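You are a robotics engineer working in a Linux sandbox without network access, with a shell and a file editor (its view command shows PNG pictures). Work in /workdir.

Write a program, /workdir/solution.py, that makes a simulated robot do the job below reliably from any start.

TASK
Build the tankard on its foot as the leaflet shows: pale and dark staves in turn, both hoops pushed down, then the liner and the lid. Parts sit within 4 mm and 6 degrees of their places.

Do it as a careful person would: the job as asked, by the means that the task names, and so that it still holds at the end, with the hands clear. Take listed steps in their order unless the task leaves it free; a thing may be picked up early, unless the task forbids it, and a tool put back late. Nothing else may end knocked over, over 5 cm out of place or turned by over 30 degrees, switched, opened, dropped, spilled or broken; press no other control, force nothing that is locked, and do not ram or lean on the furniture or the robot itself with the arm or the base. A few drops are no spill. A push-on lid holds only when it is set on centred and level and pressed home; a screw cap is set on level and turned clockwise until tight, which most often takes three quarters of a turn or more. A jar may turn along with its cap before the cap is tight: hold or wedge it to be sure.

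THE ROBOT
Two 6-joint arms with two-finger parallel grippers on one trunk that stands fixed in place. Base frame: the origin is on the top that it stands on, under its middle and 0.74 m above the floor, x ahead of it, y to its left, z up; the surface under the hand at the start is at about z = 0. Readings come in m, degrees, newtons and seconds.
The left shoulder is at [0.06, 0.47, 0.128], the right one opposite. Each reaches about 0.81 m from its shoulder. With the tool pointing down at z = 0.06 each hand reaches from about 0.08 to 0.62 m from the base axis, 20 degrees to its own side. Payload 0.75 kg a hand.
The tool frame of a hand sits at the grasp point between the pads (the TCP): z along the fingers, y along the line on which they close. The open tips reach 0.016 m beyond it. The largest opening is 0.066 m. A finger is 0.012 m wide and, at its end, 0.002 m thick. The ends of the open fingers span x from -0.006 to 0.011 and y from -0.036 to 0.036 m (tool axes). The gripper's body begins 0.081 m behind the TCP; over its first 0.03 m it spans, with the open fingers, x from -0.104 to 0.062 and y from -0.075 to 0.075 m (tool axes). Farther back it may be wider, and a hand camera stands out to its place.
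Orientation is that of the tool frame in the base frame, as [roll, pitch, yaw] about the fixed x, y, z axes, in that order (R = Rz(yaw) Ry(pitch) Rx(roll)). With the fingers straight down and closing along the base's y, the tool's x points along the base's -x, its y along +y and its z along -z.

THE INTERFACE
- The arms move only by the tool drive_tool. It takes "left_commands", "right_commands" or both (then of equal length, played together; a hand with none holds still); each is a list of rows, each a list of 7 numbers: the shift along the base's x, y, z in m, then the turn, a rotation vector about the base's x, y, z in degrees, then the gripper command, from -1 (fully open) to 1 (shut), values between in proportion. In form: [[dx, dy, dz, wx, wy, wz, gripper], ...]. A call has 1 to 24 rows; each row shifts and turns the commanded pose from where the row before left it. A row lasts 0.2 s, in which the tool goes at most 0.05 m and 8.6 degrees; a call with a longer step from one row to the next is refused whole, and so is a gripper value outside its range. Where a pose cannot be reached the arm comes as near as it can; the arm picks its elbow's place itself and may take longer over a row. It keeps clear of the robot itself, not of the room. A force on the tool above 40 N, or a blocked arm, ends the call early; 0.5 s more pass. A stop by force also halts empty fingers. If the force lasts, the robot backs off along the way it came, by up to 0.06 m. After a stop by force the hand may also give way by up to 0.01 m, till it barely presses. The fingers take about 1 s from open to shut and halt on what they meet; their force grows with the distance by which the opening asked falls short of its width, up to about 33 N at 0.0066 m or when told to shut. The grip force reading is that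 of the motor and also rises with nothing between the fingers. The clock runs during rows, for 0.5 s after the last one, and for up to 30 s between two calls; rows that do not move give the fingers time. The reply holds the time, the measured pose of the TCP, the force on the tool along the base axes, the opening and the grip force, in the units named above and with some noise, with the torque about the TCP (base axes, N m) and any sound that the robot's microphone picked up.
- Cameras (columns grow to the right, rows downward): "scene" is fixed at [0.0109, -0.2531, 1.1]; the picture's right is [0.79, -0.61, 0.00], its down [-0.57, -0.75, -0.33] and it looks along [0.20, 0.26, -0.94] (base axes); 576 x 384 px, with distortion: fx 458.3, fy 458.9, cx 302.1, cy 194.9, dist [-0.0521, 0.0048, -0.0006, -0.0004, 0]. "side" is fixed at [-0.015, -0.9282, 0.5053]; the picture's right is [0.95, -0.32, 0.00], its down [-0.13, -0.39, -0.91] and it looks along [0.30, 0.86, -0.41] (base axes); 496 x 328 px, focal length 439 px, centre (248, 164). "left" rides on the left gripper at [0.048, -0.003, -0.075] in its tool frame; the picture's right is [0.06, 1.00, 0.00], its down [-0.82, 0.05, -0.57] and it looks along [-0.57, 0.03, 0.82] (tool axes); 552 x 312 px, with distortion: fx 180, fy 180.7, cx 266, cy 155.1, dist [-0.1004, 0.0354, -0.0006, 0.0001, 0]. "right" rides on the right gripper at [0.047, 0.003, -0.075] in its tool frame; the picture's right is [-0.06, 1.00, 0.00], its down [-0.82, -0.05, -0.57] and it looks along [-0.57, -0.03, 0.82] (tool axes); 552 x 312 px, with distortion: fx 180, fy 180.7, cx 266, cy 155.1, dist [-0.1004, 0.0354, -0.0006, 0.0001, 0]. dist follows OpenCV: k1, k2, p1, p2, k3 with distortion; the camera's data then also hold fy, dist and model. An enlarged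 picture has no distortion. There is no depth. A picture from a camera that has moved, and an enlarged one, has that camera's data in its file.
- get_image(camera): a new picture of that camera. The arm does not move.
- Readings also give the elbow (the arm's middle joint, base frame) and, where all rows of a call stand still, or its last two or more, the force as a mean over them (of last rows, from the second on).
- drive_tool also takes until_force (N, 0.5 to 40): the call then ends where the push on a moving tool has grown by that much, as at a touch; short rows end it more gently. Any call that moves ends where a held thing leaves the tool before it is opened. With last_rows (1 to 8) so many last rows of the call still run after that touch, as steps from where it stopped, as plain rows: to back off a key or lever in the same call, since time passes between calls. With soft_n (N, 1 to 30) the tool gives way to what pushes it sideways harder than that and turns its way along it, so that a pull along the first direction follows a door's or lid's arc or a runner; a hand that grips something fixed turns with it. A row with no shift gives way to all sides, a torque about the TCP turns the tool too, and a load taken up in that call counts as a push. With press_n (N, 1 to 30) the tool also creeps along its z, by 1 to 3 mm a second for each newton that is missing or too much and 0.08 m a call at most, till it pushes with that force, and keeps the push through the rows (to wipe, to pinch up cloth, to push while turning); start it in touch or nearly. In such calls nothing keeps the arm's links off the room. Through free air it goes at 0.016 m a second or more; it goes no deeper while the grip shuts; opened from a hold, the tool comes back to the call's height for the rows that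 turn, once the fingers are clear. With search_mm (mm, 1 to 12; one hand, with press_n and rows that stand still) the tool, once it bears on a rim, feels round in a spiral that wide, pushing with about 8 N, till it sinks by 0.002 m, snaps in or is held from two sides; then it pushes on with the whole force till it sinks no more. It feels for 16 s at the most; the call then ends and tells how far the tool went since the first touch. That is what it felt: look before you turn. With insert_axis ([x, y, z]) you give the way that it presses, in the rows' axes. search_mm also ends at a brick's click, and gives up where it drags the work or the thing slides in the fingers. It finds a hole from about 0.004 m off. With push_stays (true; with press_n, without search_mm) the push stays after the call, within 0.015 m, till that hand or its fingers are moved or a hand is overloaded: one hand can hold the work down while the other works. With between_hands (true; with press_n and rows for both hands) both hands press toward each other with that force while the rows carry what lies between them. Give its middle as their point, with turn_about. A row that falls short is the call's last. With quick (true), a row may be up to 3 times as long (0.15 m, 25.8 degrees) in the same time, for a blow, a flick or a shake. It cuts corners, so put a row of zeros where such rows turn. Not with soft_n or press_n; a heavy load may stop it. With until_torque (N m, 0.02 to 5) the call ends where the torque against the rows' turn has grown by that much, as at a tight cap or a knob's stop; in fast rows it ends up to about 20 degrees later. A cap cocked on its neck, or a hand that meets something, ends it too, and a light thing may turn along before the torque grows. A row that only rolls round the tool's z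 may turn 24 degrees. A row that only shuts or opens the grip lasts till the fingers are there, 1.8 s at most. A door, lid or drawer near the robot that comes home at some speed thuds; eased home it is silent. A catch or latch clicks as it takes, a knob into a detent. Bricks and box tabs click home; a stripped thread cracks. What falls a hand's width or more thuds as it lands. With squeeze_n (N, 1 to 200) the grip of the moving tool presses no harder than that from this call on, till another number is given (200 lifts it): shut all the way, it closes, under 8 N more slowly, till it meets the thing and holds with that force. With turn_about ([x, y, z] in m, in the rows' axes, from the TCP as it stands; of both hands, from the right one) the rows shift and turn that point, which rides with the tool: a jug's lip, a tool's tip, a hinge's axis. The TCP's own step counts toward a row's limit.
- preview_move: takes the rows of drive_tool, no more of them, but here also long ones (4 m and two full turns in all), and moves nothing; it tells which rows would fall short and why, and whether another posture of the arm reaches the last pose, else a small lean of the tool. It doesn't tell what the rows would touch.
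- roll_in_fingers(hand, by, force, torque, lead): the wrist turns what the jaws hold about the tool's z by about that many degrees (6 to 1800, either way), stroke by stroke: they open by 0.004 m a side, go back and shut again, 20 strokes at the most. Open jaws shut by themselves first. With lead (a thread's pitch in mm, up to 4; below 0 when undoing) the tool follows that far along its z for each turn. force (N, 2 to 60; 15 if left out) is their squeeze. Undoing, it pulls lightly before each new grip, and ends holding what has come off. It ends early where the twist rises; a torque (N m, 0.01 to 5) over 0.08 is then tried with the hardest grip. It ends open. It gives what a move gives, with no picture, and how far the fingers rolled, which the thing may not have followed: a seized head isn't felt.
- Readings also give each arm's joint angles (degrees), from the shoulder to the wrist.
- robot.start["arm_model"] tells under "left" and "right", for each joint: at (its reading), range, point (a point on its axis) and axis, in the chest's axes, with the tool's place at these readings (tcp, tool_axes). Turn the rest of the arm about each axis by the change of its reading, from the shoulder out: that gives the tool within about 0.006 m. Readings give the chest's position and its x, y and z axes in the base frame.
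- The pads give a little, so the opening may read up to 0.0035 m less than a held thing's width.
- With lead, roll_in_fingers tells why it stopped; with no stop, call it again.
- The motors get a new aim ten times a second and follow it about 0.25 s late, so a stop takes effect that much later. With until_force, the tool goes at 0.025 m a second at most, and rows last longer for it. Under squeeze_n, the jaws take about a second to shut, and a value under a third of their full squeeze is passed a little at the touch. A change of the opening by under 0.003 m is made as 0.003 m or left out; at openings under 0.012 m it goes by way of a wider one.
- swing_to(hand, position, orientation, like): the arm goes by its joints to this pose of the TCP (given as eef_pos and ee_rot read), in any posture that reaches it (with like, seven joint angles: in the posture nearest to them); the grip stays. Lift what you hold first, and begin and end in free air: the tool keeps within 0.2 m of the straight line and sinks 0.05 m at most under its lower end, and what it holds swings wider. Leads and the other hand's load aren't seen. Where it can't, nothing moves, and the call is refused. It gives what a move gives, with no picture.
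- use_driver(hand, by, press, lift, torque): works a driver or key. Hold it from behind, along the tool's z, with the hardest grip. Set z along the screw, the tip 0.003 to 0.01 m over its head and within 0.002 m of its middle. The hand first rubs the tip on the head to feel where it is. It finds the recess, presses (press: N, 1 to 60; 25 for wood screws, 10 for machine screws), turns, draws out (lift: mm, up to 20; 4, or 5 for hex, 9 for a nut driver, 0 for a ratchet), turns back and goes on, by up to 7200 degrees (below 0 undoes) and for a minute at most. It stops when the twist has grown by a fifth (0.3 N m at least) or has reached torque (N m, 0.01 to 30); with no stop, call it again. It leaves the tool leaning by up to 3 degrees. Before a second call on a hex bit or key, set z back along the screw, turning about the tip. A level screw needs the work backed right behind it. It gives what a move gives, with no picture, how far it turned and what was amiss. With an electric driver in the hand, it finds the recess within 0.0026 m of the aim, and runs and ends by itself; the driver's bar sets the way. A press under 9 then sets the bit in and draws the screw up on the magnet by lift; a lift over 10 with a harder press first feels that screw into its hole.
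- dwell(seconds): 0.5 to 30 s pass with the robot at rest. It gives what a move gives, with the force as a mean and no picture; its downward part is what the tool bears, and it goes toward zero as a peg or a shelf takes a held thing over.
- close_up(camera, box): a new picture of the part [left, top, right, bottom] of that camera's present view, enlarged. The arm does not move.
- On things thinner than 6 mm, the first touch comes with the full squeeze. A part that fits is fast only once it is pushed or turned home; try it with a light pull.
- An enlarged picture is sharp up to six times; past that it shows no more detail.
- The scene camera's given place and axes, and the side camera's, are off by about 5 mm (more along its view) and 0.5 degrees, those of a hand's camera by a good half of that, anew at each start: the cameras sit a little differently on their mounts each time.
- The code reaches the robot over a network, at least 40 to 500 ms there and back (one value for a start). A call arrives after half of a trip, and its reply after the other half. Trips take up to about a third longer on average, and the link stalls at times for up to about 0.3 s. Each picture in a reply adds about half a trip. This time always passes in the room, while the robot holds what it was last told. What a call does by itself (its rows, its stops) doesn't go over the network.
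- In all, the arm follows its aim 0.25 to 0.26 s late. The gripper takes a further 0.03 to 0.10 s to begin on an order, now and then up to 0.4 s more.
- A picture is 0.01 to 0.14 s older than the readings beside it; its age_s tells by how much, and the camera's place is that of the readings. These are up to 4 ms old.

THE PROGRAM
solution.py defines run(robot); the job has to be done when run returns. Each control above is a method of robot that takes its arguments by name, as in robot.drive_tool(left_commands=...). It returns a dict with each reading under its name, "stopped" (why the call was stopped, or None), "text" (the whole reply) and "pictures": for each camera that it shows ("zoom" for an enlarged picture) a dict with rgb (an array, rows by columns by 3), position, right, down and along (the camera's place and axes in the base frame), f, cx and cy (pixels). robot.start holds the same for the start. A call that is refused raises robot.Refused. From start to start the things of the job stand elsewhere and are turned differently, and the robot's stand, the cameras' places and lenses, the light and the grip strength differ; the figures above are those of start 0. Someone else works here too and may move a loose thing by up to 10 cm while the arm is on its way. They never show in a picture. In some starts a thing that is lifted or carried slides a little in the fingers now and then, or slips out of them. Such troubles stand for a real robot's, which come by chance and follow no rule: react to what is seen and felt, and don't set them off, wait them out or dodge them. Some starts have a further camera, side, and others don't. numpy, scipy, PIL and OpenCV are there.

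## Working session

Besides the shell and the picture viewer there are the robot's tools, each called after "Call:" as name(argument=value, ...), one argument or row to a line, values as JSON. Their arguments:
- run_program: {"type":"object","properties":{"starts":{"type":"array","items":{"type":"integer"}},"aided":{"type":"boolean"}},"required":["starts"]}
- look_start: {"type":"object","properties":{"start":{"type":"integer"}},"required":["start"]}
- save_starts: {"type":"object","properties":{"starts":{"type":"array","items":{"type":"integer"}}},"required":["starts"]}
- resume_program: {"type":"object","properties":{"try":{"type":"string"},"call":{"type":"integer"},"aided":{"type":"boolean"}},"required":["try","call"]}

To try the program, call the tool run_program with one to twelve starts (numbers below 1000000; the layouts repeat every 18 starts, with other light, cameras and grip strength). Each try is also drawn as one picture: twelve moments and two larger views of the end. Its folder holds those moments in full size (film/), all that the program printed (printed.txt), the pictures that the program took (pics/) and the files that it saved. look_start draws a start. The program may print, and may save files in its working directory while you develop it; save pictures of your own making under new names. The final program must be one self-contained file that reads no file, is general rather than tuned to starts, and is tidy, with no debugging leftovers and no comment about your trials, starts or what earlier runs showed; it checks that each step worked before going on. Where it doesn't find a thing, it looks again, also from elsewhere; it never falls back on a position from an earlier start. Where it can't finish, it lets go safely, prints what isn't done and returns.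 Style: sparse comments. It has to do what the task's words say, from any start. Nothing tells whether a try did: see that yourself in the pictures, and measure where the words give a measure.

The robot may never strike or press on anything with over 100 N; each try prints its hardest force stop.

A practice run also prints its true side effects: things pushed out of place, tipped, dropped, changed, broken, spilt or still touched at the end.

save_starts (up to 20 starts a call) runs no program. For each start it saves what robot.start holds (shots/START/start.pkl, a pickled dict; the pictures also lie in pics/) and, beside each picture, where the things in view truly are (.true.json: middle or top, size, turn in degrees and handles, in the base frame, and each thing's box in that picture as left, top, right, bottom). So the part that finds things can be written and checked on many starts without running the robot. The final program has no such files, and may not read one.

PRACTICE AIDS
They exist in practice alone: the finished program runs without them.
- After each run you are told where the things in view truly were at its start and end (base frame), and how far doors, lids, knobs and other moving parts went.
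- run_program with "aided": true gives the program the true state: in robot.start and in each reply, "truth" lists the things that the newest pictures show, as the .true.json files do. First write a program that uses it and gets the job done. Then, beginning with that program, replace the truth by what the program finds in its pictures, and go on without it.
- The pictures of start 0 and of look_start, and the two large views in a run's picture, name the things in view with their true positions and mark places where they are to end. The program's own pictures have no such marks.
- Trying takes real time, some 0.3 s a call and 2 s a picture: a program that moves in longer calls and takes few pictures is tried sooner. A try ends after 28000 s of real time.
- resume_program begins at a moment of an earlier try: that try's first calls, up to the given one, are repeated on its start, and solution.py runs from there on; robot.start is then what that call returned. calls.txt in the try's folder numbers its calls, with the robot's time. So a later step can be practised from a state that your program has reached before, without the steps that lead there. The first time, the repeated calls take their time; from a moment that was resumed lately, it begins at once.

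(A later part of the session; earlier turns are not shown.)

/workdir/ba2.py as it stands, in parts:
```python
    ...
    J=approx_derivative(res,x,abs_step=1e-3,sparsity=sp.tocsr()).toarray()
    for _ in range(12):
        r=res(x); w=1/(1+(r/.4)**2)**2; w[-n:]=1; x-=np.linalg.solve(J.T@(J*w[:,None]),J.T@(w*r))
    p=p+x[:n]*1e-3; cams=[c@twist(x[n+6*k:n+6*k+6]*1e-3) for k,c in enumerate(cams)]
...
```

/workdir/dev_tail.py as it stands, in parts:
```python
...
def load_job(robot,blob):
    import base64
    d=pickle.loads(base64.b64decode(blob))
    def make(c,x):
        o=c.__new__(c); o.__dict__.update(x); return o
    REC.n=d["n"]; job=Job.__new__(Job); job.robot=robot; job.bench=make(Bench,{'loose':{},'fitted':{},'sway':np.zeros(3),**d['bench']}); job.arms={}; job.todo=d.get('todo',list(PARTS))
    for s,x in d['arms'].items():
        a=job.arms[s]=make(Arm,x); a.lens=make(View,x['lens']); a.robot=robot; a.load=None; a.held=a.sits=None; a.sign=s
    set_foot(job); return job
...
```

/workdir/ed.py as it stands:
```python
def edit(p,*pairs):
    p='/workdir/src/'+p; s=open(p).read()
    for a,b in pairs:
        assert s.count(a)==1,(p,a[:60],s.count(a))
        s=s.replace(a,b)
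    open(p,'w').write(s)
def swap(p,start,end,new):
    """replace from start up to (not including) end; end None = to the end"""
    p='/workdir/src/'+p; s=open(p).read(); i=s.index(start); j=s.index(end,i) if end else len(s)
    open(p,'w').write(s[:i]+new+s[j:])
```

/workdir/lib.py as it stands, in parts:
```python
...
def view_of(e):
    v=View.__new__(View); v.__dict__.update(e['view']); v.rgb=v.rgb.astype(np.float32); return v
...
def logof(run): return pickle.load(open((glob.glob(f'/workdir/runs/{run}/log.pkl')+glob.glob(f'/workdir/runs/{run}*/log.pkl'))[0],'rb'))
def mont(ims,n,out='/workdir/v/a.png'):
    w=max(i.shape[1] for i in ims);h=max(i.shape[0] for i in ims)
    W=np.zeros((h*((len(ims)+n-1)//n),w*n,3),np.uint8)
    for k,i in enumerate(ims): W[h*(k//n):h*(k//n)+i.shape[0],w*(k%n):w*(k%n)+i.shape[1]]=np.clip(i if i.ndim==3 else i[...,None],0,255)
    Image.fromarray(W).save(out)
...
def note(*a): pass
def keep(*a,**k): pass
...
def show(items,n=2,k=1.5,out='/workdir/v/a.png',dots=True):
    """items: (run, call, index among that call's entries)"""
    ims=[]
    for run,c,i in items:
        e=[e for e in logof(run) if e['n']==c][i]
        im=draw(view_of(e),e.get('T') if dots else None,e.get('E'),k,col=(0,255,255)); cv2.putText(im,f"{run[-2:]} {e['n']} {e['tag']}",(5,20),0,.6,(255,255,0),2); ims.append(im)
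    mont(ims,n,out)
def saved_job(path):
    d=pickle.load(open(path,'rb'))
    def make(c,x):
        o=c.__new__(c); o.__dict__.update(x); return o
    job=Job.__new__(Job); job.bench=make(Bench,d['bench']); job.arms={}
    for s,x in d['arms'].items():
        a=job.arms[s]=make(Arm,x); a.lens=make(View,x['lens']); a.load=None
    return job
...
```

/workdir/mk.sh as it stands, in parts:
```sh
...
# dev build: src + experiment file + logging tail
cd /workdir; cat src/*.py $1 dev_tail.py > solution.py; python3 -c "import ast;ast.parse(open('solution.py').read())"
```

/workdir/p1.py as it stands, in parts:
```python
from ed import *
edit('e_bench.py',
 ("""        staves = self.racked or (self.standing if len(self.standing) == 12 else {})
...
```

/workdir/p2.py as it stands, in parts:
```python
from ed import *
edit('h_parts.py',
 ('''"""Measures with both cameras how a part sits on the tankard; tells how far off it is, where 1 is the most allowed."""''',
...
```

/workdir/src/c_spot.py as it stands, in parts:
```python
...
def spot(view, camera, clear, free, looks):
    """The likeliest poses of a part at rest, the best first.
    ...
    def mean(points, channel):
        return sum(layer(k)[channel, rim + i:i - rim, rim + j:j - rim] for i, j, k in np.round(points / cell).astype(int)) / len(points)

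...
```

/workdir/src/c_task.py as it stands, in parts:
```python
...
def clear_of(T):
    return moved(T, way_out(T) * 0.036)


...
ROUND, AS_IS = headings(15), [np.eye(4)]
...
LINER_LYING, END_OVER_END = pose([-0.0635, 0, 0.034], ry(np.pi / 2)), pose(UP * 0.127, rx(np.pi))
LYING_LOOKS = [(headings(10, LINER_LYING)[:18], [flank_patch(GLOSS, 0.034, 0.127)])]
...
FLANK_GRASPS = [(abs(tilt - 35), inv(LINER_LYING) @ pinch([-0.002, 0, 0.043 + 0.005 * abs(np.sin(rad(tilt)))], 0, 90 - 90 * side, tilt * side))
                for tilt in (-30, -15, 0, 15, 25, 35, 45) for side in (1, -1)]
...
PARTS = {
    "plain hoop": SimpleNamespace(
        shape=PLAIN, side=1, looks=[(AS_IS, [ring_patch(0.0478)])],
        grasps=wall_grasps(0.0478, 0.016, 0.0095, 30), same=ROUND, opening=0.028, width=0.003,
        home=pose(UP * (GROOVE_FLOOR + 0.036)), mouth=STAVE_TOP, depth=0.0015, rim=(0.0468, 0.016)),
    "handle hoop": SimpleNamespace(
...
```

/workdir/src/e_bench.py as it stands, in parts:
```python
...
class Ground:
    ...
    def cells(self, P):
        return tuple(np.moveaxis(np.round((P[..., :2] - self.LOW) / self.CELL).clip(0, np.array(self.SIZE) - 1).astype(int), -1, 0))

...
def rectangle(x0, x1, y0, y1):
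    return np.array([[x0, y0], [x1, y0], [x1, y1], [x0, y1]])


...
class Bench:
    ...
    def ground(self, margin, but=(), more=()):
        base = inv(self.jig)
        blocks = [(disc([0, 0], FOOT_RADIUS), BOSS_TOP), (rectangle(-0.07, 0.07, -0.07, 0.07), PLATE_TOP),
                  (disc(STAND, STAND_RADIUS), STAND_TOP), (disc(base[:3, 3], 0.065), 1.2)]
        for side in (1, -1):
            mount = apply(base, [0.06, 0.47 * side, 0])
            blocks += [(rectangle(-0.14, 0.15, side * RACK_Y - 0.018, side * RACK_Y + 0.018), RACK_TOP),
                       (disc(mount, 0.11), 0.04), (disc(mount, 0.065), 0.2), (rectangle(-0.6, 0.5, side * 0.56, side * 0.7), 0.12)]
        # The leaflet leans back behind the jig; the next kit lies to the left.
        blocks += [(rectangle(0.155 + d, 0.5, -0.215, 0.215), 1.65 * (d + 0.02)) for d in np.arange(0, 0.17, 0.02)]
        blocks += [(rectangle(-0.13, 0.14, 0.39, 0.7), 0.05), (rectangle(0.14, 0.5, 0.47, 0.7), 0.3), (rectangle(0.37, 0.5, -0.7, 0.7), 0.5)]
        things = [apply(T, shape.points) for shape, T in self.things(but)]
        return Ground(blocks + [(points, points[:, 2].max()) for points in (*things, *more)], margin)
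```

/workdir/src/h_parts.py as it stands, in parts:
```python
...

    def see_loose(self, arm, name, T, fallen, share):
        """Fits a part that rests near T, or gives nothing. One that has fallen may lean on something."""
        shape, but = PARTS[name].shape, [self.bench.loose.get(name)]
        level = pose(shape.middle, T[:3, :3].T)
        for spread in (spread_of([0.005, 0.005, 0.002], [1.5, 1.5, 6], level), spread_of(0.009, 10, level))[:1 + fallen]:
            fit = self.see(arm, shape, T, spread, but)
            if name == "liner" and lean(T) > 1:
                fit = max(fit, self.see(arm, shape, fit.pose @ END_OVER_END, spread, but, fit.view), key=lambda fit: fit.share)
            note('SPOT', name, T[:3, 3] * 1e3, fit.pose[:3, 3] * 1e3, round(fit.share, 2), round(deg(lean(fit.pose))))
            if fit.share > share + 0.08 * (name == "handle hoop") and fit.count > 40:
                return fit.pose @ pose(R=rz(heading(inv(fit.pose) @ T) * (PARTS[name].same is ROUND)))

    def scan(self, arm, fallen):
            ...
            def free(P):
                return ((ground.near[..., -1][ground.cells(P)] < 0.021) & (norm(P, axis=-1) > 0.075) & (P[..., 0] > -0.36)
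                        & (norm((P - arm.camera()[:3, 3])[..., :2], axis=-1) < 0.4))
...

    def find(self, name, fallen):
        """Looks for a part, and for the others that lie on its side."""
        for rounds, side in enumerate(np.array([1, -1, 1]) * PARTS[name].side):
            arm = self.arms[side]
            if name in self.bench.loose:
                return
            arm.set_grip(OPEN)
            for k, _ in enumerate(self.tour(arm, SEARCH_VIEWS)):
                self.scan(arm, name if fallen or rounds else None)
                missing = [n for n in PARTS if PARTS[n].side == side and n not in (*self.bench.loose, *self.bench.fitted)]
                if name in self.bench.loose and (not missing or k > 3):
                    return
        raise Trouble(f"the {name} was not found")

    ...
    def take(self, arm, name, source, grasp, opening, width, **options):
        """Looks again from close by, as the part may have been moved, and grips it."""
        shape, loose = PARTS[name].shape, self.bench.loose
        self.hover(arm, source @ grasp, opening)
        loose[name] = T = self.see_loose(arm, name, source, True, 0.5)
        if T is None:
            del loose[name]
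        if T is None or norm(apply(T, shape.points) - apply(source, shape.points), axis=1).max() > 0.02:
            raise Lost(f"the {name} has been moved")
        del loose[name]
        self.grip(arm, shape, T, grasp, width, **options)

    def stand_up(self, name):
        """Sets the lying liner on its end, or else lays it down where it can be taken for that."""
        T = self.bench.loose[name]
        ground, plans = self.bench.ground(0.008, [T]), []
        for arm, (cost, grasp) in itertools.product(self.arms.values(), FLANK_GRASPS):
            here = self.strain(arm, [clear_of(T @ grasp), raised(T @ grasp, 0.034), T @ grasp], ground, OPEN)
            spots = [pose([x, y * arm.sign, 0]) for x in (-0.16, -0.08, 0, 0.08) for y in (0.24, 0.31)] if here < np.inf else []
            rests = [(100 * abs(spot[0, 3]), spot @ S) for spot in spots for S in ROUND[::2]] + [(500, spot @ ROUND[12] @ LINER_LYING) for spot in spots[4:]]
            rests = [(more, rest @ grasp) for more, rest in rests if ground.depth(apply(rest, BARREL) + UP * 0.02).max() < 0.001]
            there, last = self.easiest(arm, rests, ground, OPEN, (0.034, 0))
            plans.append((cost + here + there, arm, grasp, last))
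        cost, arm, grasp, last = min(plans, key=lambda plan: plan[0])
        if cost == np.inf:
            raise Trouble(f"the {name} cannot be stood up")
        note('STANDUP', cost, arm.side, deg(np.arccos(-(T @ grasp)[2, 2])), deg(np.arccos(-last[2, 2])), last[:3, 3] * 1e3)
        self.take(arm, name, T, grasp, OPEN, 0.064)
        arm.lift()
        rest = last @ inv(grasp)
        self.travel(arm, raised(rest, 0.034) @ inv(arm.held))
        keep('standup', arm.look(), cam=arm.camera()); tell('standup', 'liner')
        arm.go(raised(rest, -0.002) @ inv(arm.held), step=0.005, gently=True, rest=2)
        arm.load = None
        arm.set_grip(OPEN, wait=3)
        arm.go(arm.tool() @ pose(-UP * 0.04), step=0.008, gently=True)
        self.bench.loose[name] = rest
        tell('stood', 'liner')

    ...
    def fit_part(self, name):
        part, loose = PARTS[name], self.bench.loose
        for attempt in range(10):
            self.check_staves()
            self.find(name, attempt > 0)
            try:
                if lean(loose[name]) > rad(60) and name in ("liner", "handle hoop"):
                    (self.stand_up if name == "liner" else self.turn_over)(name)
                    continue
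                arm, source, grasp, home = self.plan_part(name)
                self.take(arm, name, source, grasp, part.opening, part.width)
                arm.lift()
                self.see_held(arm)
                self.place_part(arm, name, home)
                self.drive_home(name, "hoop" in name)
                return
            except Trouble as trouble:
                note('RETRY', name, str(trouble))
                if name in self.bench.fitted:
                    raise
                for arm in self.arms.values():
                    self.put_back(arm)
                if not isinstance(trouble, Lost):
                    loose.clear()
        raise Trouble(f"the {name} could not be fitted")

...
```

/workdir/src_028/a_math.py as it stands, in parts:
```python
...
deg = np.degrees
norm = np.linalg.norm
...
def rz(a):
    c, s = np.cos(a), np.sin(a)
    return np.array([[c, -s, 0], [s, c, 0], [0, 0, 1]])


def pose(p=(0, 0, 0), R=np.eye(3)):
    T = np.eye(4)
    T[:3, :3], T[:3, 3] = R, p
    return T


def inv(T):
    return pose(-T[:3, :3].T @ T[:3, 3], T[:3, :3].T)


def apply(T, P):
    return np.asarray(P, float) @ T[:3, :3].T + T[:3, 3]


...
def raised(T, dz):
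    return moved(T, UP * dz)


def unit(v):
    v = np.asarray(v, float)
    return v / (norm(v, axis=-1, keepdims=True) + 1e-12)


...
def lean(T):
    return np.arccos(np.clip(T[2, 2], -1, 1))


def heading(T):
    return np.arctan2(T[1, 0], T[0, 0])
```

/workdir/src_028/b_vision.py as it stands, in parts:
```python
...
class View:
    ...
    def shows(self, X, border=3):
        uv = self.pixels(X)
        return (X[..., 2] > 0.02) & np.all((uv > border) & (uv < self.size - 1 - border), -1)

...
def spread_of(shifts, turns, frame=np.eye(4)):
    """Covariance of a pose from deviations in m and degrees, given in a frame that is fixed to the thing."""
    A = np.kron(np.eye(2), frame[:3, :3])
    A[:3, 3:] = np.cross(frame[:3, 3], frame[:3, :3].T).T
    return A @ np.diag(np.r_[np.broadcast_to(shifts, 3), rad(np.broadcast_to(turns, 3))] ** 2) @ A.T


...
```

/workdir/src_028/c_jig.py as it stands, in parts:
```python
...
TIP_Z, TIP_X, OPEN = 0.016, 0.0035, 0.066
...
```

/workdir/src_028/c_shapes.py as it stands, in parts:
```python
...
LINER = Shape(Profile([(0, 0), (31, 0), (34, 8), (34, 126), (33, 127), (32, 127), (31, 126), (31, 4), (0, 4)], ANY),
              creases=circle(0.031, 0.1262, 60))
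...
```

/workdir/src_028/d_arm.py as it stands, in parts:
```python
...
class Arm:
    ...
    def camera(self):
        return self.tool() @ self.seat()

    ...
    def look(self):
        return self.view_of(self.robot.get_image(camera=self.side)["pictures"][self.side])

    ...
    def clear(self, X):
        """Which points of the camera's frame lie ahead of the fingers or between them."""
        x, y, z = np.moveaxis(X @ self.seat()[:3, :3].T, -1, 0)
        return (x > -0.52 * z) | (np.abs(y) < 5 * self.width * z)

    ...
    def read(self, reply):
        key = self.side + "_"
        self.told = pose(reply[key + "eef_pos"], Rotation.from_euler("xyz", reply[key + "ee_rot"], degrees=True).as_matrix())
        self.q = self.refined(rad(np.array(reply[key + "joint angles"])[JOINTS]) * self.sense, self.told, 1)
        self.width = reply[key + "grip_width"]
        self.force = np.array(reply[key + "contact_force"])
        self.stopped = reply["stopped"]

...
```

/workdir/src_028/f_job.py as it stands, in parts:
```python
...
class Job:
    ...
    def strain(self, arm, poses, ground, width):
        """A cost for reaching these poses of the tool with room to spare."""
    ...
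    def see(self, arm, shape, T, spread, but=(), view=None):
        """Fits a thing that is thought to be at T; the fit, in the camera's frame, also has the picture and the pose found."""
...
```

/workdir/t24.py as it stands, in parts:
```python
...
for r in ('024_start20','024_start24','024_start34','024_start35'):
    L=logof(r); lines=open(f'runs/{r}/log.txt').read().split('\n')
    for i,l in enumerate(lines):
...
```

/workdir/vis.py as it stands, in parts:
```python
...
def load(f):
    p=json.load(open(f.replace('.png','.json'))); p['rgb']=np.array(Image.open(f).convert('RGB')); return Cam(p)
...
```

```bash
cd /workdir; for s in 70 71 72 73 74 75 77 80; do echo "== $s"; grep -h "DROP\|dropped \|RETRY\|STANDUP\|TROUBLE\|STOP\|stood\|standup" runs/029_start$s/log.txt | grep -v "dropped for" | sed 's/  */ /g' | cut -c1-120 | awk '{k=$0; sub(/^\[[0-9]+\] /,"",k); if(k!=p) print; p=k}' | head -16; done
```

```text
== 70
[359] DROP PLAIN [-81.51 208.47 161.43]
[361] TRUTH dropped [([0.183, 0.176, 0.008], 51.0, 0)]
[463] DROP HANDLED [-206.67 -98.21 88.8 ]
[465] TRUTH dropped [([0.033, -0.154, 0.016], -81.0, 28)]
[574] DROP LINER [134.95 259.34 62.34]
[576] TRUTH dropped [([0.329, 0.273, 0.034], 79.0, 90)]
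[589] STANDUP 5.07 left 34.99 55.00 [ -0. 283.02 67.81]
[592] RETRY liner the liner has been moved
[600] STANDUP 17.93 left 24.80 65.00 [-24.13 240. 71.43]
[604] RETRY liner the liner has been moved
[612] STANDUP 5.08 left 34.88 55.00 [ -0. 283.02 67.81]
[616] RETRY liner the liner has been moved
[624] STANDUP 17.92 left 24.82 65.00 [-24.13 240. 71.43]
[628] RETRY liner the liner has been moved
[636] STANDUP 5.09 left 34.93 55.00 [ -0. 283.02 67.81]
[645] STOP drive_tool stopped in row 18 (left hand): the held thing left the tool; the commanded pose is now the measure
== 71
[425] DROP HANDLED [ -64.32 -178.31 125.43]
[427] TRUTH dropped [([0.261, -0.249, 0.038], 175.0, 90)]
[692] TROUBLE the handle hoop was not found
== 72
[343] DROP PLAIN [-129.69 198.46 115.94]
[345] TRUTH dropped [([0.183, 0.176, 0.008], 150.0, 0)]
[444] DROP HANDLED [ 100.74 -221.54 142.34]
[446] TRUTH dropped [([0.443, -0.304, 0.018], -130.0, 31)]
[571] DROP LINER [ 29.2 235.92 73.67]
[573] TRUTH dropped [([0.423, 0.24, 0.034], 110.0, 90)]
[586] STANDUP 8.53 left 34.84 55.00 [ 0. 262.97 73.54]
[597] TRUTH standup [([0.322, 0.198, 0.101], -53.0, 1)]
[601] TRUTH stood [([0.321, 0.197, 0.064], -53.0, 0)]
[680] DROP LID [ 162.63 -302.94 139.43]
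[682] TRUTH dropped [([0.471, -0.338, 0.022], -165.0, 0)]
== 73
[423] DROP PLAIN [-119.71 -42.7 163.25]
[425] TRUTH dropped [([0.236, -0.04, 0.008], -80.0, 0)]
[616] DROP LINER [ 59.32 141.16 110.01]
[618] TRUTH dropped [([0.436, 0.389, 0.034], -63.0, 90)]
[631] RETRY liner the liner cannot be stood up
[748] TROUBLE the liner could not be fitted
== 74
[567] DROP LINER [ 56.81 126.79 145.62]
[569] TRUTH dropped [([0.502, 0.118, 0.08], 75.0, 57)]
[621] RETRY liner the liner cannot be stood up
[675] STANDUP 574.63 left 14.52 30.00 [ 93.03 310. 57.61]
[679] RETRY liner the liner has been moved
[697] RETRY liner the liner cannot be stood up
[759] STANDUP 544.63 left 0.99 0.00 [ 85.5 310. 59. ]
[762] RETRY liner the liner has been moved
[771] STANDUP 4.39 left 34.55 55.00 [ -0. 283.02 67.81]
[775] RETRY liner the liner has been moved
[783] STANDUP 543.48 left 0.19 0.00 [ -1.5 240. 59. ]
[798] TRUTH standup [([0.372, 0.203, 0.073], -90.0, 91)]
[802] TRUTH stood [([0.372, 0.201, 0.033], -90.0, 90)]
[811] STANDUP 6.40 left 35.00 55.00 [ -0. 283.02 67.81]
[815] RETRY liner the liner has been moved
[815] TROUBLE the liner could not be fitted
== 75
[486] DROP HANDLED [-181.99 -105.1 86.27]
[488] TRUTH dropped [([0.161, -0.117, 0.016], -96.0, 28)]
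[599] RETRY liner the liner has been moved
[640] DROP LINER [209.35 302.67 105.28]
[642] TRUTH dropped [([0.616, 0.355, 0.034], -42.0, 90)]
[655] STANDUP 561.46 left 15.43 15.00 [ 2.76 240. 60.65]
[669] TRUTH standup [([0.374, 0.249, 0.066], 88.0, 88)]
[673] TRUTH stood [([0.373, 0.249, 0.033], 90.0, 90)]
[682] STANDUP 6.22 left 35.00 55.00 [ -0. 283.02 67.81]
[686] RETRY liner the liner has been moved
[694] STANDUP 7.63 left 34.57 55.00 [-11.48 259.89 73.54]
[698] RETRY liner the liner has been moved
[706] STANDUP 6.23 left 35.06 55.00 [ -0. 283.02 67.81]
[710] RETRY liner the liner has been moved
[718] STANDUP 7.63 left 34.49 55.00 [-11.48 259.89 73.54]
[722] RETRY liner the liner has been moved
== 77
[397] DROP PLAIN [-140.6 20.03 124.29]
[399] TRUTH dropped [([0.222, 0.038, 0.008], -117.0, 0)]
[573] DROP LINER [-131.09 40.16 166.87]
[575] TRUTH dropped [([0.239, -0.029, 0.034], -166.0, 90)]
[604] STANDUP 14.23 right 32.65 55.00 [ 66.51 -216.63 67.81]
[616] TRUTH standup [([0.459, -0.238, 0.124], -73.0, 5)]
[617] STOP drive_tool stopped in row 10 (right hand): the force on the tool passed its limit at 41 N (the readings are f
[620] TRUTH stood [([0.498, -0.165, 0.051], -13.0, 71)]
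[636] TROUBLE the staves do not stand
== 80
[586] DROP LINER [150.03 252.71 122.03]
[588] TRUTH dropped [([0.522, 0.211, 0.045], 178.0, 78)]
[629] STANDUP 597.68 left 11.94 30.00 [ 93.03 310. 57.61]
[633] RETRY liner the liner has been moved
[663] RETRY liner the liner cannot be stood up
[936] STANDUP 589.66 left 11.74 30.00 [ 93.03 310. 57.61]
[940] RETRY liner the liner has been moved
[981] STANDUP 589.67 left 12.04 30.00 [ 93.03 310. 57.61]
[985] RETRY liner the liner has been moved
[1029] STANDUP 589.66 left 11.71 30.00 [ 93.03 310. 57.61]
[1033] RETRY liner the liner has been moved
[1076] STANDUP 597.67 left 12.01 30.00 [ 93.03 310. 57.61]
[1080] RETRY liner the liner has been moved
[1080] TROUBLE the liner could not be fitted
```

```bash
cd /workdir && export OMP_NUM_THREADS=1 && sed -n '/^\[58[0-9]\]/p;/^\[59[0-9]\]/p;/^\[60[0-4]\]/p' runs/029_start70/log.txt | grep "see\|SPOT" | grep -v "^\[58[0-5]\]" | cut -c1-110 | head -20; python3 - <<'E'
from lib import *
show([('029_start70',592,0),('029_start70',592,1),('029_start70',604,0),('029_start70',604,1),('029_start75',686,0),('029_start75',686,1),('029_start75',698,0),('029_start75',698,1)],4,1)
E
```

```text
[589] see left 168 0.73 [-1.36  0.15  3.08  0.07 -0.01 -0.  ]
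[589] see left 89 0.62 [ 4.18 -0.33  1.61  0.14  0.64  0.03]
[589] SPOT liner [124.54 300.97  34.  ] [121.48 301.36  35.36] 0.73 90
[592] see left 109 0.89 [ 0.79  0.16 -2.21  0.48  0.46  0.01]
[592] see left 92 0.92 [-0.09  0.07 -5.56  0.02  0.25 -0.  ]
[592] SPOT liner [121.48 301.36  35.36] [ -6.67 325.16  33.6 ] 0.92 90
[599] see left 241 0.54 [ 1.01 -2.68 -0.5   0.12  0.09  1.17]
[600] see right 330 0.72 [ 3.18  2.24 -1.49  0.18 -0.03  1.33]
[604] see left 98 0.71 [-1.41 -1.37  2.06 -0.57  0.96  0.05]
[604] see left 112 0.81 [-0.8   0.01 -1.21 -0.01  0.64  0.01]
[604] SPOT liner [ -6.67 325.16  33.6 ] [121.36 301.17  34.1 ] 0.81 90
```

View /workdir/v/a.png

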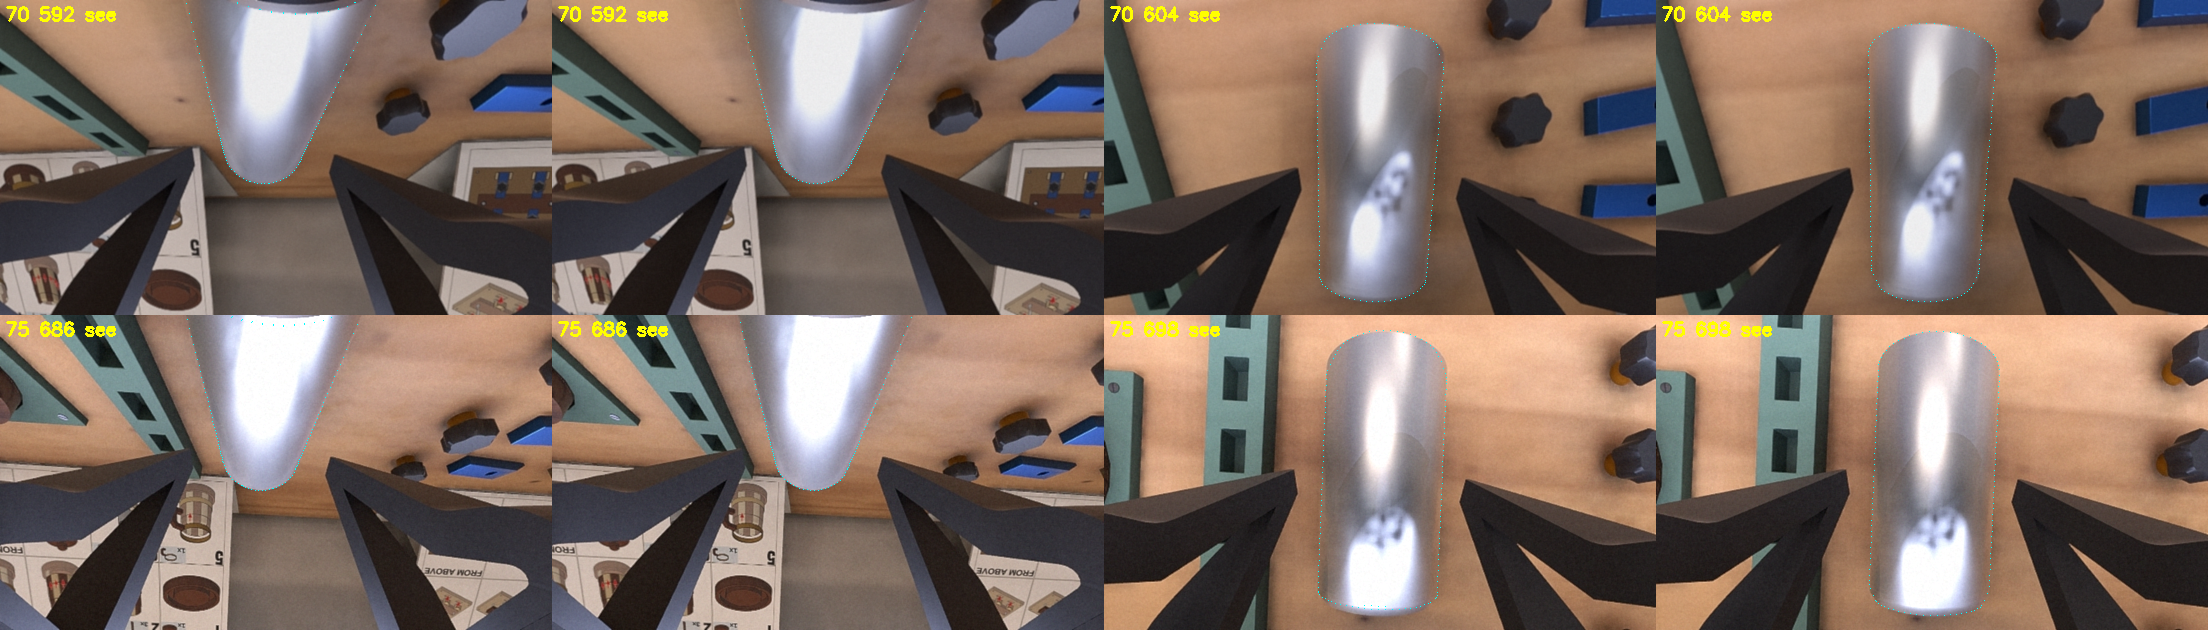

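```bash
cd /workdir && export OMP_NUM_THREADS=1 && python3 - <<'E'
from lib import *
import re
ims=[]
for s in (70,72,73,74,75,77,80):
    r=f'029_start{s}'; L=open(f'runs/{r}/log.txt').read().split('\n'); k=0
    for i,l in enumerate(L):
        m=re.match(r'\[(\d+)\] SPOT liner \[(.*?)\] \[(.*?)\] ([\d.]+) (\d+)',l)
        if m and float(m[4])>.55 and int(m[5])>45:
            es=[e for e in logof(r) if e['n']==int(m[1])]
            if len(es)<2: continue
            eye=inv(es[0]['T'])[:3,3]
            if norm(eye[:2])<.2: continue
            ang=deg(np.arctan2(eye[2]-.127 if eye[2]>.127 else min(eye[2],0),norm(eye[:2])))
            print(s,m[1],round(ang),L[i-2].split()[3:5],L[i-1].split()[3:5])
            if k<2:
                im=view_of(es[0]).rgb.astype(np.uint8).copy(); cv2.putText(im,f"{s} {m[1]} {ang:.0f}",(5,20),0,.7,(255,255,0),2); ims.append(im); k+=1
mont(ims[:12],4)
E
```

```text
70 589 7 ['168', '0.73'] ['89', '0.62']
70 723 63 ['57', '0.24'] ['101', '0.69']
70 832 -44 ['36', '0.45'] ['25', '0.78']
70 833 -50 ['45', '0.62'] ['32', '0.54']
70 974 -43 ['43', '0.55'] ['9', '0.75']
70 975 -50 ['43', '0.62'] ['29', '0.49']
70 981 47 ['69', '0.33'] ['67', '0.60']
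72 586 -4 ['122', '0.84'] ['128', '0.62']
73 631 -1 ['120', '0.80'] ['116', '0.60']
73 644 -1 ['114', '0.75'] ['120', '0.63']
73 659 0 ['121', '0.80'] ['119', '0.62']
73 674 -1 ['119', '0.79'] ['123', '0.64']
73 689 -1 ['116', '0.77'] ['117', '0.62']
73 703 -1 ['123', '0.81'] ['118', '0.62']
73 718 0 ['123', '0.81'] ['117', '0.61']
73 732 0 ['120', '0.79'] ['120', '0.63']
73 747 -1 ['120', '0.79'] ['121', '0.63']
74 621 46 ['48', '0.20'] ['102', '0.70']
74 674 26 ['42', '0.18'] ['82', '0.56']
74 713 48 ['42', '0.18'] ['92', '0.63']
74 758 17 ['96', '0.41'] ['110', '0.75']
75 655 -11 ['139', '0.95'] ['151', '0.65']
77 601 30 ['152', '0.67'] ['120', '0.84']
80 661 51 ['35', '0.15'] ['72', '0.57']
80 740 51 ['45', '0.20'] ['90', '0.63']
80 817 52 ['50', '0.23'] ['93', '0.67']
80 1029 50 ['30', '0.13'] ['92', '0.63']
```

View /workdir/v/a.png

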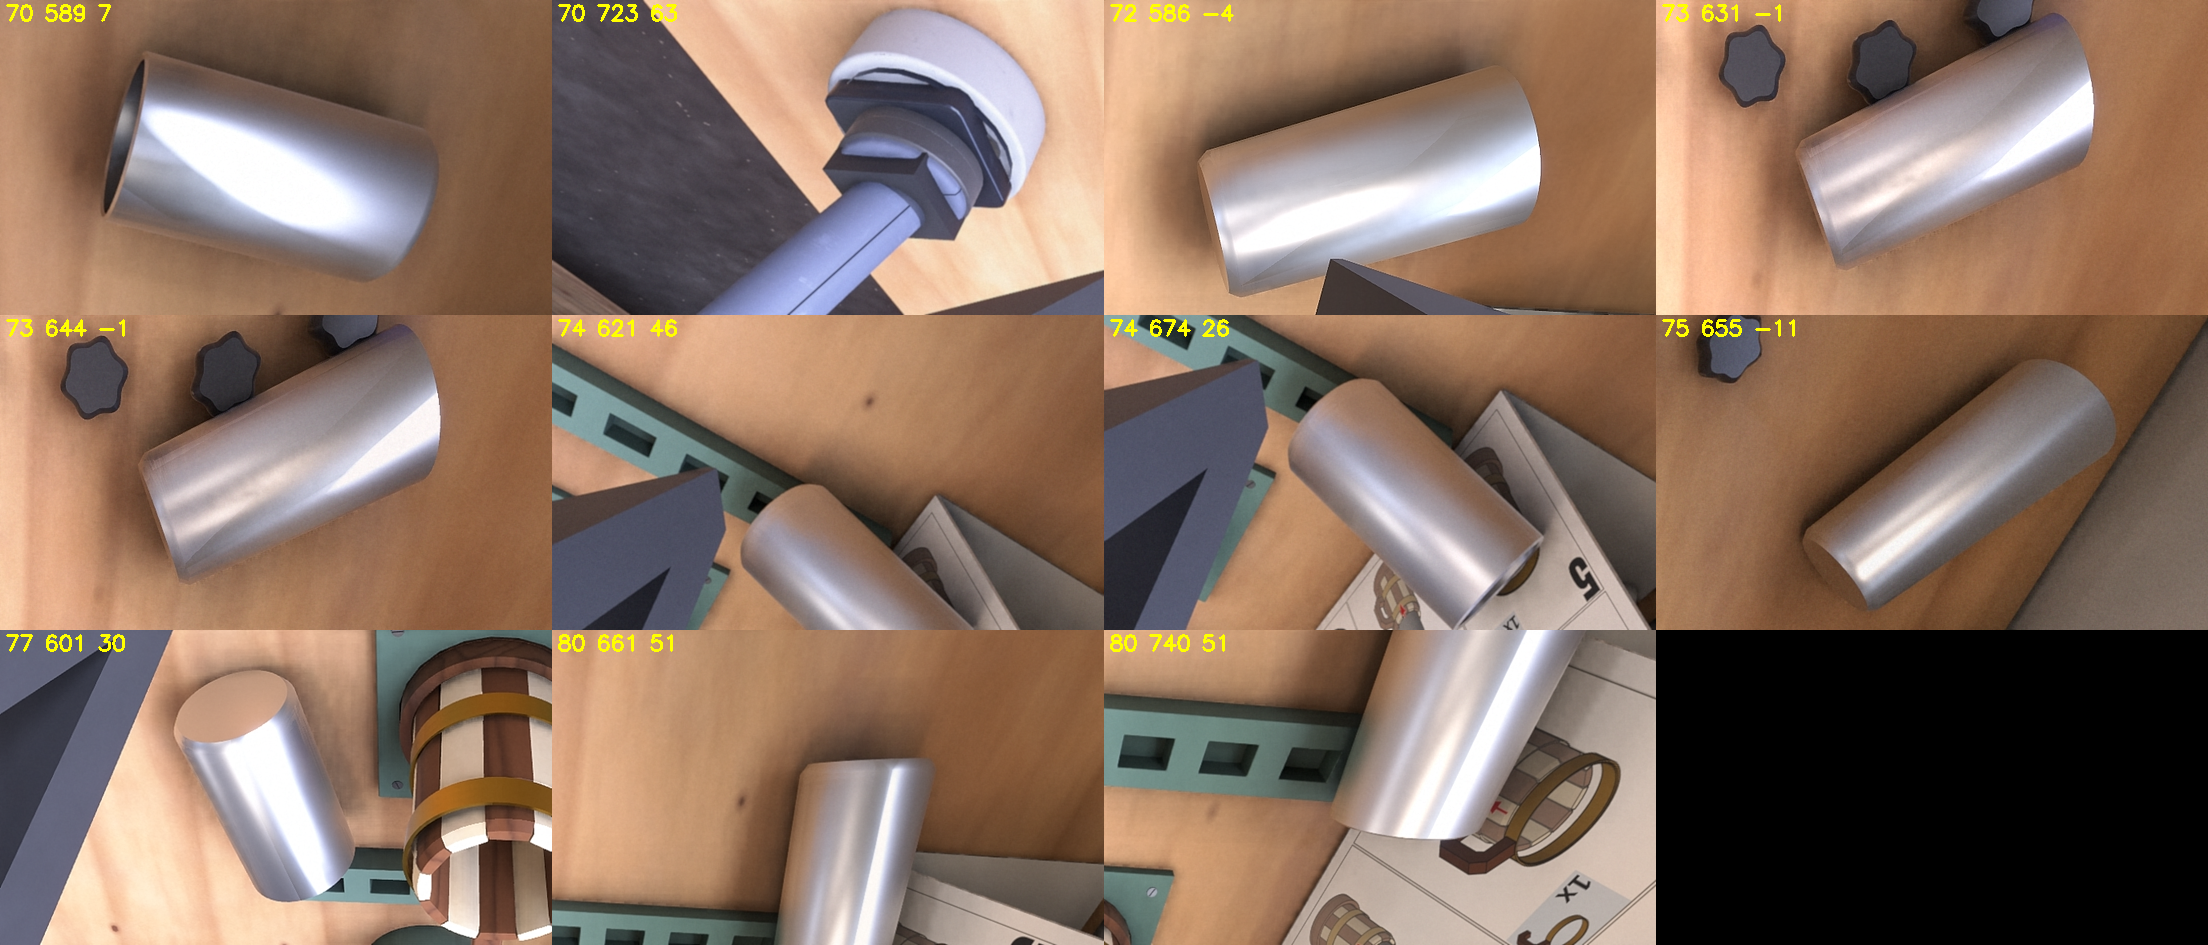

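```bash
cd /workdir && export OMP_NUM_THREADS=1 && for s in 70 72 74 75 77; do grep -h "width 6\|width 5" runs/029_start$s/log.txt | sed "s/^/$s /"; done; sed -n '/^\[63[6-9]\]/p;/^\[64[0-5]\]/p' runs/029_start70/log.txt | cut -c1-130 | grep -v TEXT; grep -n "SPOT lid" runs/029_start77/log.txt | awk '$NF>-1' | cut -c1-100 | tail -4; tail -22 runs/029_start75/log.txt | grep -v "see \|fix " | cut -c1-130
python3 - <<'E'
from lib import *
# knob height from two scan views
es=[e for e in logof('029_start73') if e['tag']=='scan']
for e in es[:1]+es[-1:]: print(e['cam'][:3,3])
r=[e for e in logof('029_start70') if e['n']==604][0]; r2=[e for e in logof('029_start70') if e['n']==592][0]
def ray(e,uv):
    v=view_of(e); d=np.r_[(np.array(uv)-v.c)/v.f,1]; return e['cam'][:3,3],unit(e['cam'][:3,:3]@d)
def meet(a,b):
    A=sum(np.eye(3)-np.outer(d,d) for p,d in (a,b)); return np.linalg.solve(A,sum((np.eye(3)-np.outer(d,d))@p for p,d in (a,b)))
for u1,u2 in (((1522-1104,118),(403,102)),((1522-1104,118),(478,25)),((1522-1104,10),(403,102)),((1522-1104,10),(478,25)),((1522-1104,228),(403,102))):
    a,b=ray(r,u1),ray(r2,u2); P=meet(a,b); print(P*1e3,norm(np.cross(P-a[0],a[1]))*1e3)
E
```

```text
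70 [643] width 62.30 [1.39 0.14 1.02]
72 [592] width 61.90 [ 0.79  0.69 -0.58]
74 [793] width 61.20 [-1.17 -0.48  2.32]
75 [664] width 61.50 [-0.47 -0.23 -0.42]
75 [765] width 62.70 [-0.26  1.12 -2.06]
77 [612] width 60.80 [1.39 1.09 1.75]
[636] see right 334 0.73 [ 3.02  2.28 -1.32  0.16 -0.04  1.3 ]
[636] MOUTH [ 0.16 -0.18  0.  ]
[636] STANDUP 5.09 left 34.93 55.00 [ -0.   283.02  67.81]
[640] see left 96 0.92 [-1.19 -0.24 -0.56  0.69  1.08  0.  ]
[640] see left 90 0.90 [-0.6  -0.09 -3.81 -0.13  0.79 -0.  ]
[640] SPOT liner [121.31 301.07  34.15] [121.9  301.21  35.34] 0.92 91
[642] settle [ 0.17  0.89 -0.  ] 0.80 [ 0.5  -0.24  0.06 -0.37 -0.57  0.64] [1 1 1 1 1 1]
[643] width 62.30 [1.39 0.14 1.02]
[645] STOP drive_tool stopped in row 18 (left hand): the held thing left the tool; the commanded pose is now the measured one
[645] RETRY liner it slipped out of the fingers
442:[598] SPOT lid [134. 216.   0.] [140.51 207.8    0.91] 0.15 0
447:[602] SPOT lid [-270.   96.    0.] [-269.64   90.12    0.44] 0.05 1
449:[603] SPOT lid [130. 108.   0.] [127.48 109.31   0.62] 0.21 1
451:[604] SPOT lid [-222.  116.    0.] [-226.04  111.41    1.09] 0.04 2
[746] SPOT liner [-63.35 238.59  32.37] [ 66.17 238.96  34.35] 0.84 90
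[746] RETRY liner the liner has been moved
[754] MOUTH [ 2.51 -2.21  0.  ]
[754] STANDUP 6.23 left 35.03 55.00 [ -0.   283.02  67.81]
[758] SPOT liner [ 66.17 238.96  34.35] [ 69.18 239.61  33.77] 0.91 91
[760] settle [ 2.56  1.1  -0.  ] 1.98 [ 0.22  0.08 -0.48 -0.04 -0.11 -0.3 ] [1 1 1 1 1 1]
[761] settle [ 0.17 -1.25  0.  ] -0.96 [-0.21  0.11  0.09  0.21 -0.04 -0.44] [1 1 1 1 1 1]
[762] settle [-0.38 -1.6   0.  ] -2.48 [-0.22  0.23  0.21  0.12 -0.12 -0.12] [1 0 0 1 0 1]
[763] settle [-1.28 -0.44  0.01] -3.30 [-0.04  0.29  0.23 -0.14 -0.01  0.29] [1 0 0 1 0 1]
[764] settle [-0.7   0.63  0.  ] -1.75 [-0.1   0.29  0.08  0.43  0.29 -0.75] [0 1 1 0 1 0]
[765] width 62.70 [-0.26  1.12 -2.06]
[770] TRUTH standup [([0.371, 0.32, 0.096], -52.0, 2)]
[774] TRUTH stood [([0.372, 0.322, 0.064], -52.0, 0)]
[774] TROUBLE the liner could not be fitted
[775] TRUTH fail 12 staves [ 1.17 -1.25 71.  ] zmax 71.00 tilt 2 | plain [ 1.  0. 52.] 1 | handle [  1. -22.  84.] 5 -90.00
[779] TRUTH end 12 staves [ 1.17 -1.25 71.  ] zmax 71.00 tilt 2 | plain [ 1.  0. 52.] 1 | handle [  1. -22.  84.] 5 -90.00
[-0.03  0.4   0.38]
[-0.03  0.4   0.38]
[ 40.98 378.42  62.36] 4.303518706653144
[ 35.39 408.19  24.74] 1.0671711392029877
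[ 11.61 360.93  88.79] 5.719036690088555
[  2.81 374.19  72.83] 3.0525452884691315
[116.72 423.22  -5.33] 0.6530192909861556
```

```bash
cd /workdir && export OMP_NUM_THREADS=1 && python3 - <<'E'
from ed import *
swap('h_parts.py','    def see_loose(','    def find(self','''    def see_loose(self, arm, name, guesses, fallen, least):
        """The pose of a part that rests near one of the guesses, if it is seen. One that has fallen may lean on something."""
        part, but = PARTS[name], [self.bench.loose.get(name)]
        for shifts, turns in (([0.005, 0.005, 0.002], [1.5, 1.5, 6]), (0.009, 10))[:1 + fallen]:
            fits = [(self.see(arm, part.shape, T, spread_of(shifts, turns, pose(part.shape.middle, T[:3, :3].T)), but), T) for T in guesses]
            fit, T = max(fits, key=lambda pair: pair[0].share)
            note('SPOT', name, T[:3, 3] * 1e3, fit.pose[:3, 3] * 1e3, round(fit.share, 2), round(deg(lean(fit.pose))))
            if fit.share > least + 0.08 * (name == "handle hoop") and fit.count > 40:
                return fit.pose @ pose(R=rz(heading(inv(fit.pose) @ T) * (part.same is ROUND)))
        return None

    def scan(self, arm, fallen):
        """Looks from here for the parts whose places are not known; the one named may have fallen."""
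        view, bench = arm.look(), self.bench
        keep('scan', view, cam=arm.camera())
        for name in ("handle hoop", "plain hoop", "liner", "lid"):
            if name in bench.loose or name in bench.fitted:
                continue
            part, ground = PARTS[name], bench.ground(0.02)

            def free(P):
                return ((ground.near[..., -1][ground.cells(P)] < 0.034) & (norm(P[..., :2], axis=-1) > 0.075) & (P[..., 0] > -0.36)
                        & (norm((P - arm.camera()[:3, 3])[..., :2], axis=-1) < 0.4))
            guesses = spot(view, arm.camera(), arm.clear, free, part.looks)
            if name == fallen == "liner":
                guesses = spot(view, arm.camera(), arm.clear, free, LYING_LOOKS)[:2] + guesses
            for T in guesses:
                X = apply(inv(arm.camera()) @ T, part.shape.points)
                if (view.shows(X) & arm.clear(X)).mean() < 0.7:
                    continue
                if name == "liner" and lean(T) > 1:
                    T = self.see_loose(arm, name, [T], True, 0.45)
                    T = None if T is None else self.see_loose(arm, name, [T, T @ END_OVER_END], False, 0.65)
                else:
                    T = self.see_loose(arm, name, [T], name == fallen, 0.55)
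                if T is not None and (T[2, 3] > 0.05 or ground.heights[ground.cells(apply(T, part.shape.middle))] < 0.13):
                    bench.loose[name] = T
                    break

''')
edit('h_parts.py',('self.see_loose(arm, name, source, True, 0.5)','self.see_loose(arm, name, [source], True, 0.5)'),
('''T is not None and (T[2, 3] > 0.05 or ground.heights[ground.cells(apply(T, part.shape.middle))] < 0.13):''','''T is not None and ground.heights[ground.cells(apply(T, part.shape.middle))] < 0.13:'''),
('''        T = self.bench.loose[name]
        ground, plans = self.bench.ground(0.008, [T]), []
        for arm, (cost, grasp) in itertools.product(self.arms.values(), FLANK''','''        self.find("lid", False)
        T = self.bench.loose[name]
        ground, plans = self.bench.ground(0.008, [T]), []
        for arm, (cost, grasp) in itertools.product(self.arms.values(), FLANK'''),
('range(10):\n            self.check_staves','range(12):\n            self.check_staves'))
edit('e_bench.py',('(rectangle(-0.13, 0.14, 0.39, 0.7), 0.05), ','(rectangle(-0.13, 0.14, 0.39, 0.49), 0.031), (rectangle(-0.13, 0.14, 0.49, 0.7), 0.05),\n                   '))
E
grep -n "0.034) &" src/h_parts.py; python3 - <<'E'
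from lib import *
for n in (73,74,80):
    job=saved_job(f'runs/029_start{n}/drop_liner.pkl'); B=job.bench
    es=[e for e in logof(f'029_start{n}') if e.get('shape')=='LINER' and e['n']>job.__dict__.get('n',0)]
    import re
    L=open(f'runs/029_start{n}/log.txt').read()
    ms=[m for m in re.finditer(r'\[(\d+)\] SPOT liner \[(.*?)\] \[(.*?)\] ([\d.]+) (\d+)',L) if float(m[4])>.6 and int(m[5])>45][:4]
    for m in ms:
        e=[e for e in es if e['n']==int(m[1])]
        T=min((x['cam']@x['T'] for x in e),key=lambda T:norm(T[:3,3]*1e3-np.array(m[3].split(),float)))
        B.loose={'liner':T,'lid':pose([.1,-.3,0])}; g=B.ground(.008,[T])
        print(n,m[1],m[4],m[5],(apply(T,LINER.middle)*1e3).round(),T[:3,0].round(2),[round(job.strain(job.arms[1],[clear_of(T@G),raised(T@G,.034),T@G],g,OPEN),0) for c,G in FLANK_GRASPS])
E
```

```text
25:                return ((ground.near[..., -1][ground.cells(P)] < 0.034) & (norm(P[..., :2], axis=-1) > 0.075) & (P[..., 0] > -0.36)
73 631 0.80 88 [ 67. 378.  33.] [ 0.02  0.01 -1.  ] [np.float64(5.0), np.float64(4.0), np.float64(6.0), np.float64(3.0), np.float64(7.0), np.float64(18.0), np.float64(8.0), inf, inf, inf, inf, inf, inf, inf]
73 644 0.75 88 [ 67. 379.  32.] [ 0.02  0.01 -1.  ] [np.float64(5.0), np.float64(4.0), np.float64(6.0), np.float64(3.0), np.float64(7.0), np.float64(10.0), np.float64(8.0), inf, inf, inf, inf, inf, inf, inf]
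73 659 0.80 89 [ 67. 378.  33.] [ 0.02  0.01 -1.  ] [np.float64(5.0), np.float64(4.0), np.float64(6.0), np.float64(3.0), np.float64(7.0), np.float64(10.0), np.float64(8.0), inf, inf, inf, inf, inf, inf, inf]
73 674 0.79 89 [ 67. 378.  33.] [ 0.02  0.01 -1.  ] [np.float64(5.0), np.float64(4.0), np.float64(6.0), np.float64(3.0), np.float64(7.0), np.float64(18.0), np.float64(8.0), inf, inf, inf, inf, inf, inf, inf]
74 621 0.70 142 [ 98. 150.  53.] [-0.01  0.78 -0.62] [inf, inf, inf, inf, inf, inf, inf, inf, inf, inf, inf, inf, inf, inf]
74 696 0.65 138 [ 67. 128.  40.] [-0.14  0.73 -0.67] [inf, inf, inf, inf, inf, inf, inf, inf, inf, inf, inf, inf, inf, inf]
74 713 0.63 138 [ 66. 142.  54.] [ 0.01  0.75 -0.66] [inf, inf, inf, inf, inf, inf, inf, inf, inf, inf, inf, inf, inf, inf]
74 730 0.64 142 [ 52. 151.  37.] [-0.01  0.79 -0.62] [inf, inf, inf, inf, inf, inf, inf, inf, inf, inf, inf, inf, inf, inf]
80 629 0.62 132 [142. 233.  46.] [-0.67 -0.04 -0.74] [inf, inf, inf, inf, inf, inf, inf, inf, inf, inf, inf, inf, inf, inf]
80 740 0.63 135 [168. 168.  56.] [-0.65  0.28 -0.71] [inf, inf, inf, inf, inf, inf, inf, inf, inf, inf, inf, inf, inf, inf]
80 817 0.67 135 [153. 167.  56.] [-0.67  0.26 -0.7 ] [inf, inf, inf, inf, inf, inf, inf, inf, inf, inf, inf, inf, inf, inf]
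80 893 0.66 135 [157. 165.  51.] [-0.66  0.27 -0.7 ] [inf, inf, inf, inf, inf, inf, inf, inf, inf, inf, inf, inf, inf, inf]
```

```bash
cd /workdir && export OMP_NUM_THREADS=1 && python3 - <<'E'
from ed import *
edit('h_parts.py',('''< 0.034) & (norm(P[..., :2], axis=-1)''','''< 0.021) & (norm(P, axis=-1)'''))
s=open('dev_tail.py').read()
s=s.replace("""    d=pickle.loads(base64.b64decode(blob))
""","""    d=min((pickle.loads(base64.b64decode(b)) for b in blob),key=lambda d:sum(norm(d['arms'][s]['told'][:3,3]-robot.start[k+'_eef_pos']) for s,k in ((1,'left'),(-1,'right'))))
""")
open('dev_tail.py','w').write(s)
E
cat > mkr.sh <<'E'
#!/bin/bash
# dev build for resume_program: mkr.sh exp.py job.pkl [more.pkl ...]; the blob is picked by the hands' places
cd /workdir; ./mk.sh $1; shift; echo "BLOB=[]" >> solution.py
for f in "$@"; do echo "BLOB.append('$(base64 -w0 $f)')" >> solution.py
python3 -c "import pickle;print('$f call',pickle.load(open('$f','rb'))['n'])"; done
E
./mkr.sh e13.py runs/029_start{70,73,74,77,80}/drop_liner.pkl
```

```text
runs/029_start70/drop_liner.pkl call 576
runs/029_start73/drop_liner.pkl call 618
runs/029_start74/drop_liner.pkl call 569
runs/029_start77/drop_liner.pkl call 575
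runs/029_start80/drop_liner.pkl call 588
```

Call:
resume_program(
  try="029_start70",
  call=576,
  aided=true,
)

```text
start 70: the program ran to its end; ended at 1703 s after 653 calls; force stops 1, the hardest at 40 N; side effects: none; picture: runs/030_start70/film.png
truly, at the start (base frame, m): pale stave middle [0.162, 0.105, 0.067], turned -180.0 degrees; pale stave middle [0.207, 0.105, 0.067], turned -180.0 degrees; pale stave middle [0.252, 0.105, 0.067], turned -180.0 degrees; pale stave middle [0.297, 0.105, 0.067], turned -180.0 degrees; pale stave middle [0.342, 0.105, 0.067], turned -180.0 degrees; pale stave middle [0.387, 0.105, 0.067], turned -180.0 degrees; dark stave middle [0.163, -0.184, 0.067], turned 0.0 degrees; dark stave middle [0.208, -0.184, 0.067], turned 0.0 degrees; dark stave middle [0.253, -0.184, 0.067], turned 0.0 degrees; dark stave middle [0.298, -0.184, 0.067], turned 0.0 degrees; dark stave middle [0.343, -0.184, 0.067], turned 0.0 degrees; dark stave middle [0.388, -0.184, 0.067], turned 0.0 degrees; plain hoop middle [0.068, 0.288, 0.008], turned 36.0 degrees; handle hoop middle [0.018, -0.224, 0.016], turned -80.0 degrees; steel liner middle [0.457, 0.278, 0.064], turned 2.0 degrees; tankard lid middle [0.366, -0.281, 0.022], turned 99.0 degrees
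truly, at the end (base frame, m): pale stave middle [0.249, -0.005, 0.071], turned -149.0 degrees; pale stave middle [0.229, -0.041, 0.071], turned -90.0 degrees; pale stave middle [0.25, -0.076, 0.071], turned -29.0 degrees; pale stave middle [0.291, -0.075, 0.071], turned 31.0 degrees; pale stave middle [0.311, -0.039, 0.071], turned 91.0 degrees; pale stave middle [0.29, -0.004, 0.071], turned 151.0 degrees; dark stave middle [0.234, -0.021, 0.071], turned -119.0 degrees; dark stave middle [0.235, -0.062, 0.071], turned -59.0 degrees; dark stave middle [0.271, -0.081, 0.071], turned 1.0 degrees; dark stave middle [0.306, -0.06, 0.071], turned 60.0 degrees; dark stave middle [0.269, 0.001, 0.071], turned -180.0 degrees; dark stave middle [0.305, -0.019, 0.071], turned 122.0 degrees; plain hoop middle [0.27, -0.039, 0.052], turned -9.0 degrees; handle hoop middle [0.27, -0.061, 0.084], turned -91.0 degrees; steel liner middle [0.329, 0.273, 0.034], turned 79.0 degrees; tankard lid middle [0.366, -0.281, 0.022], turned 99.0 degrees
the left arm was stopped on its way
not done: liner lid
```

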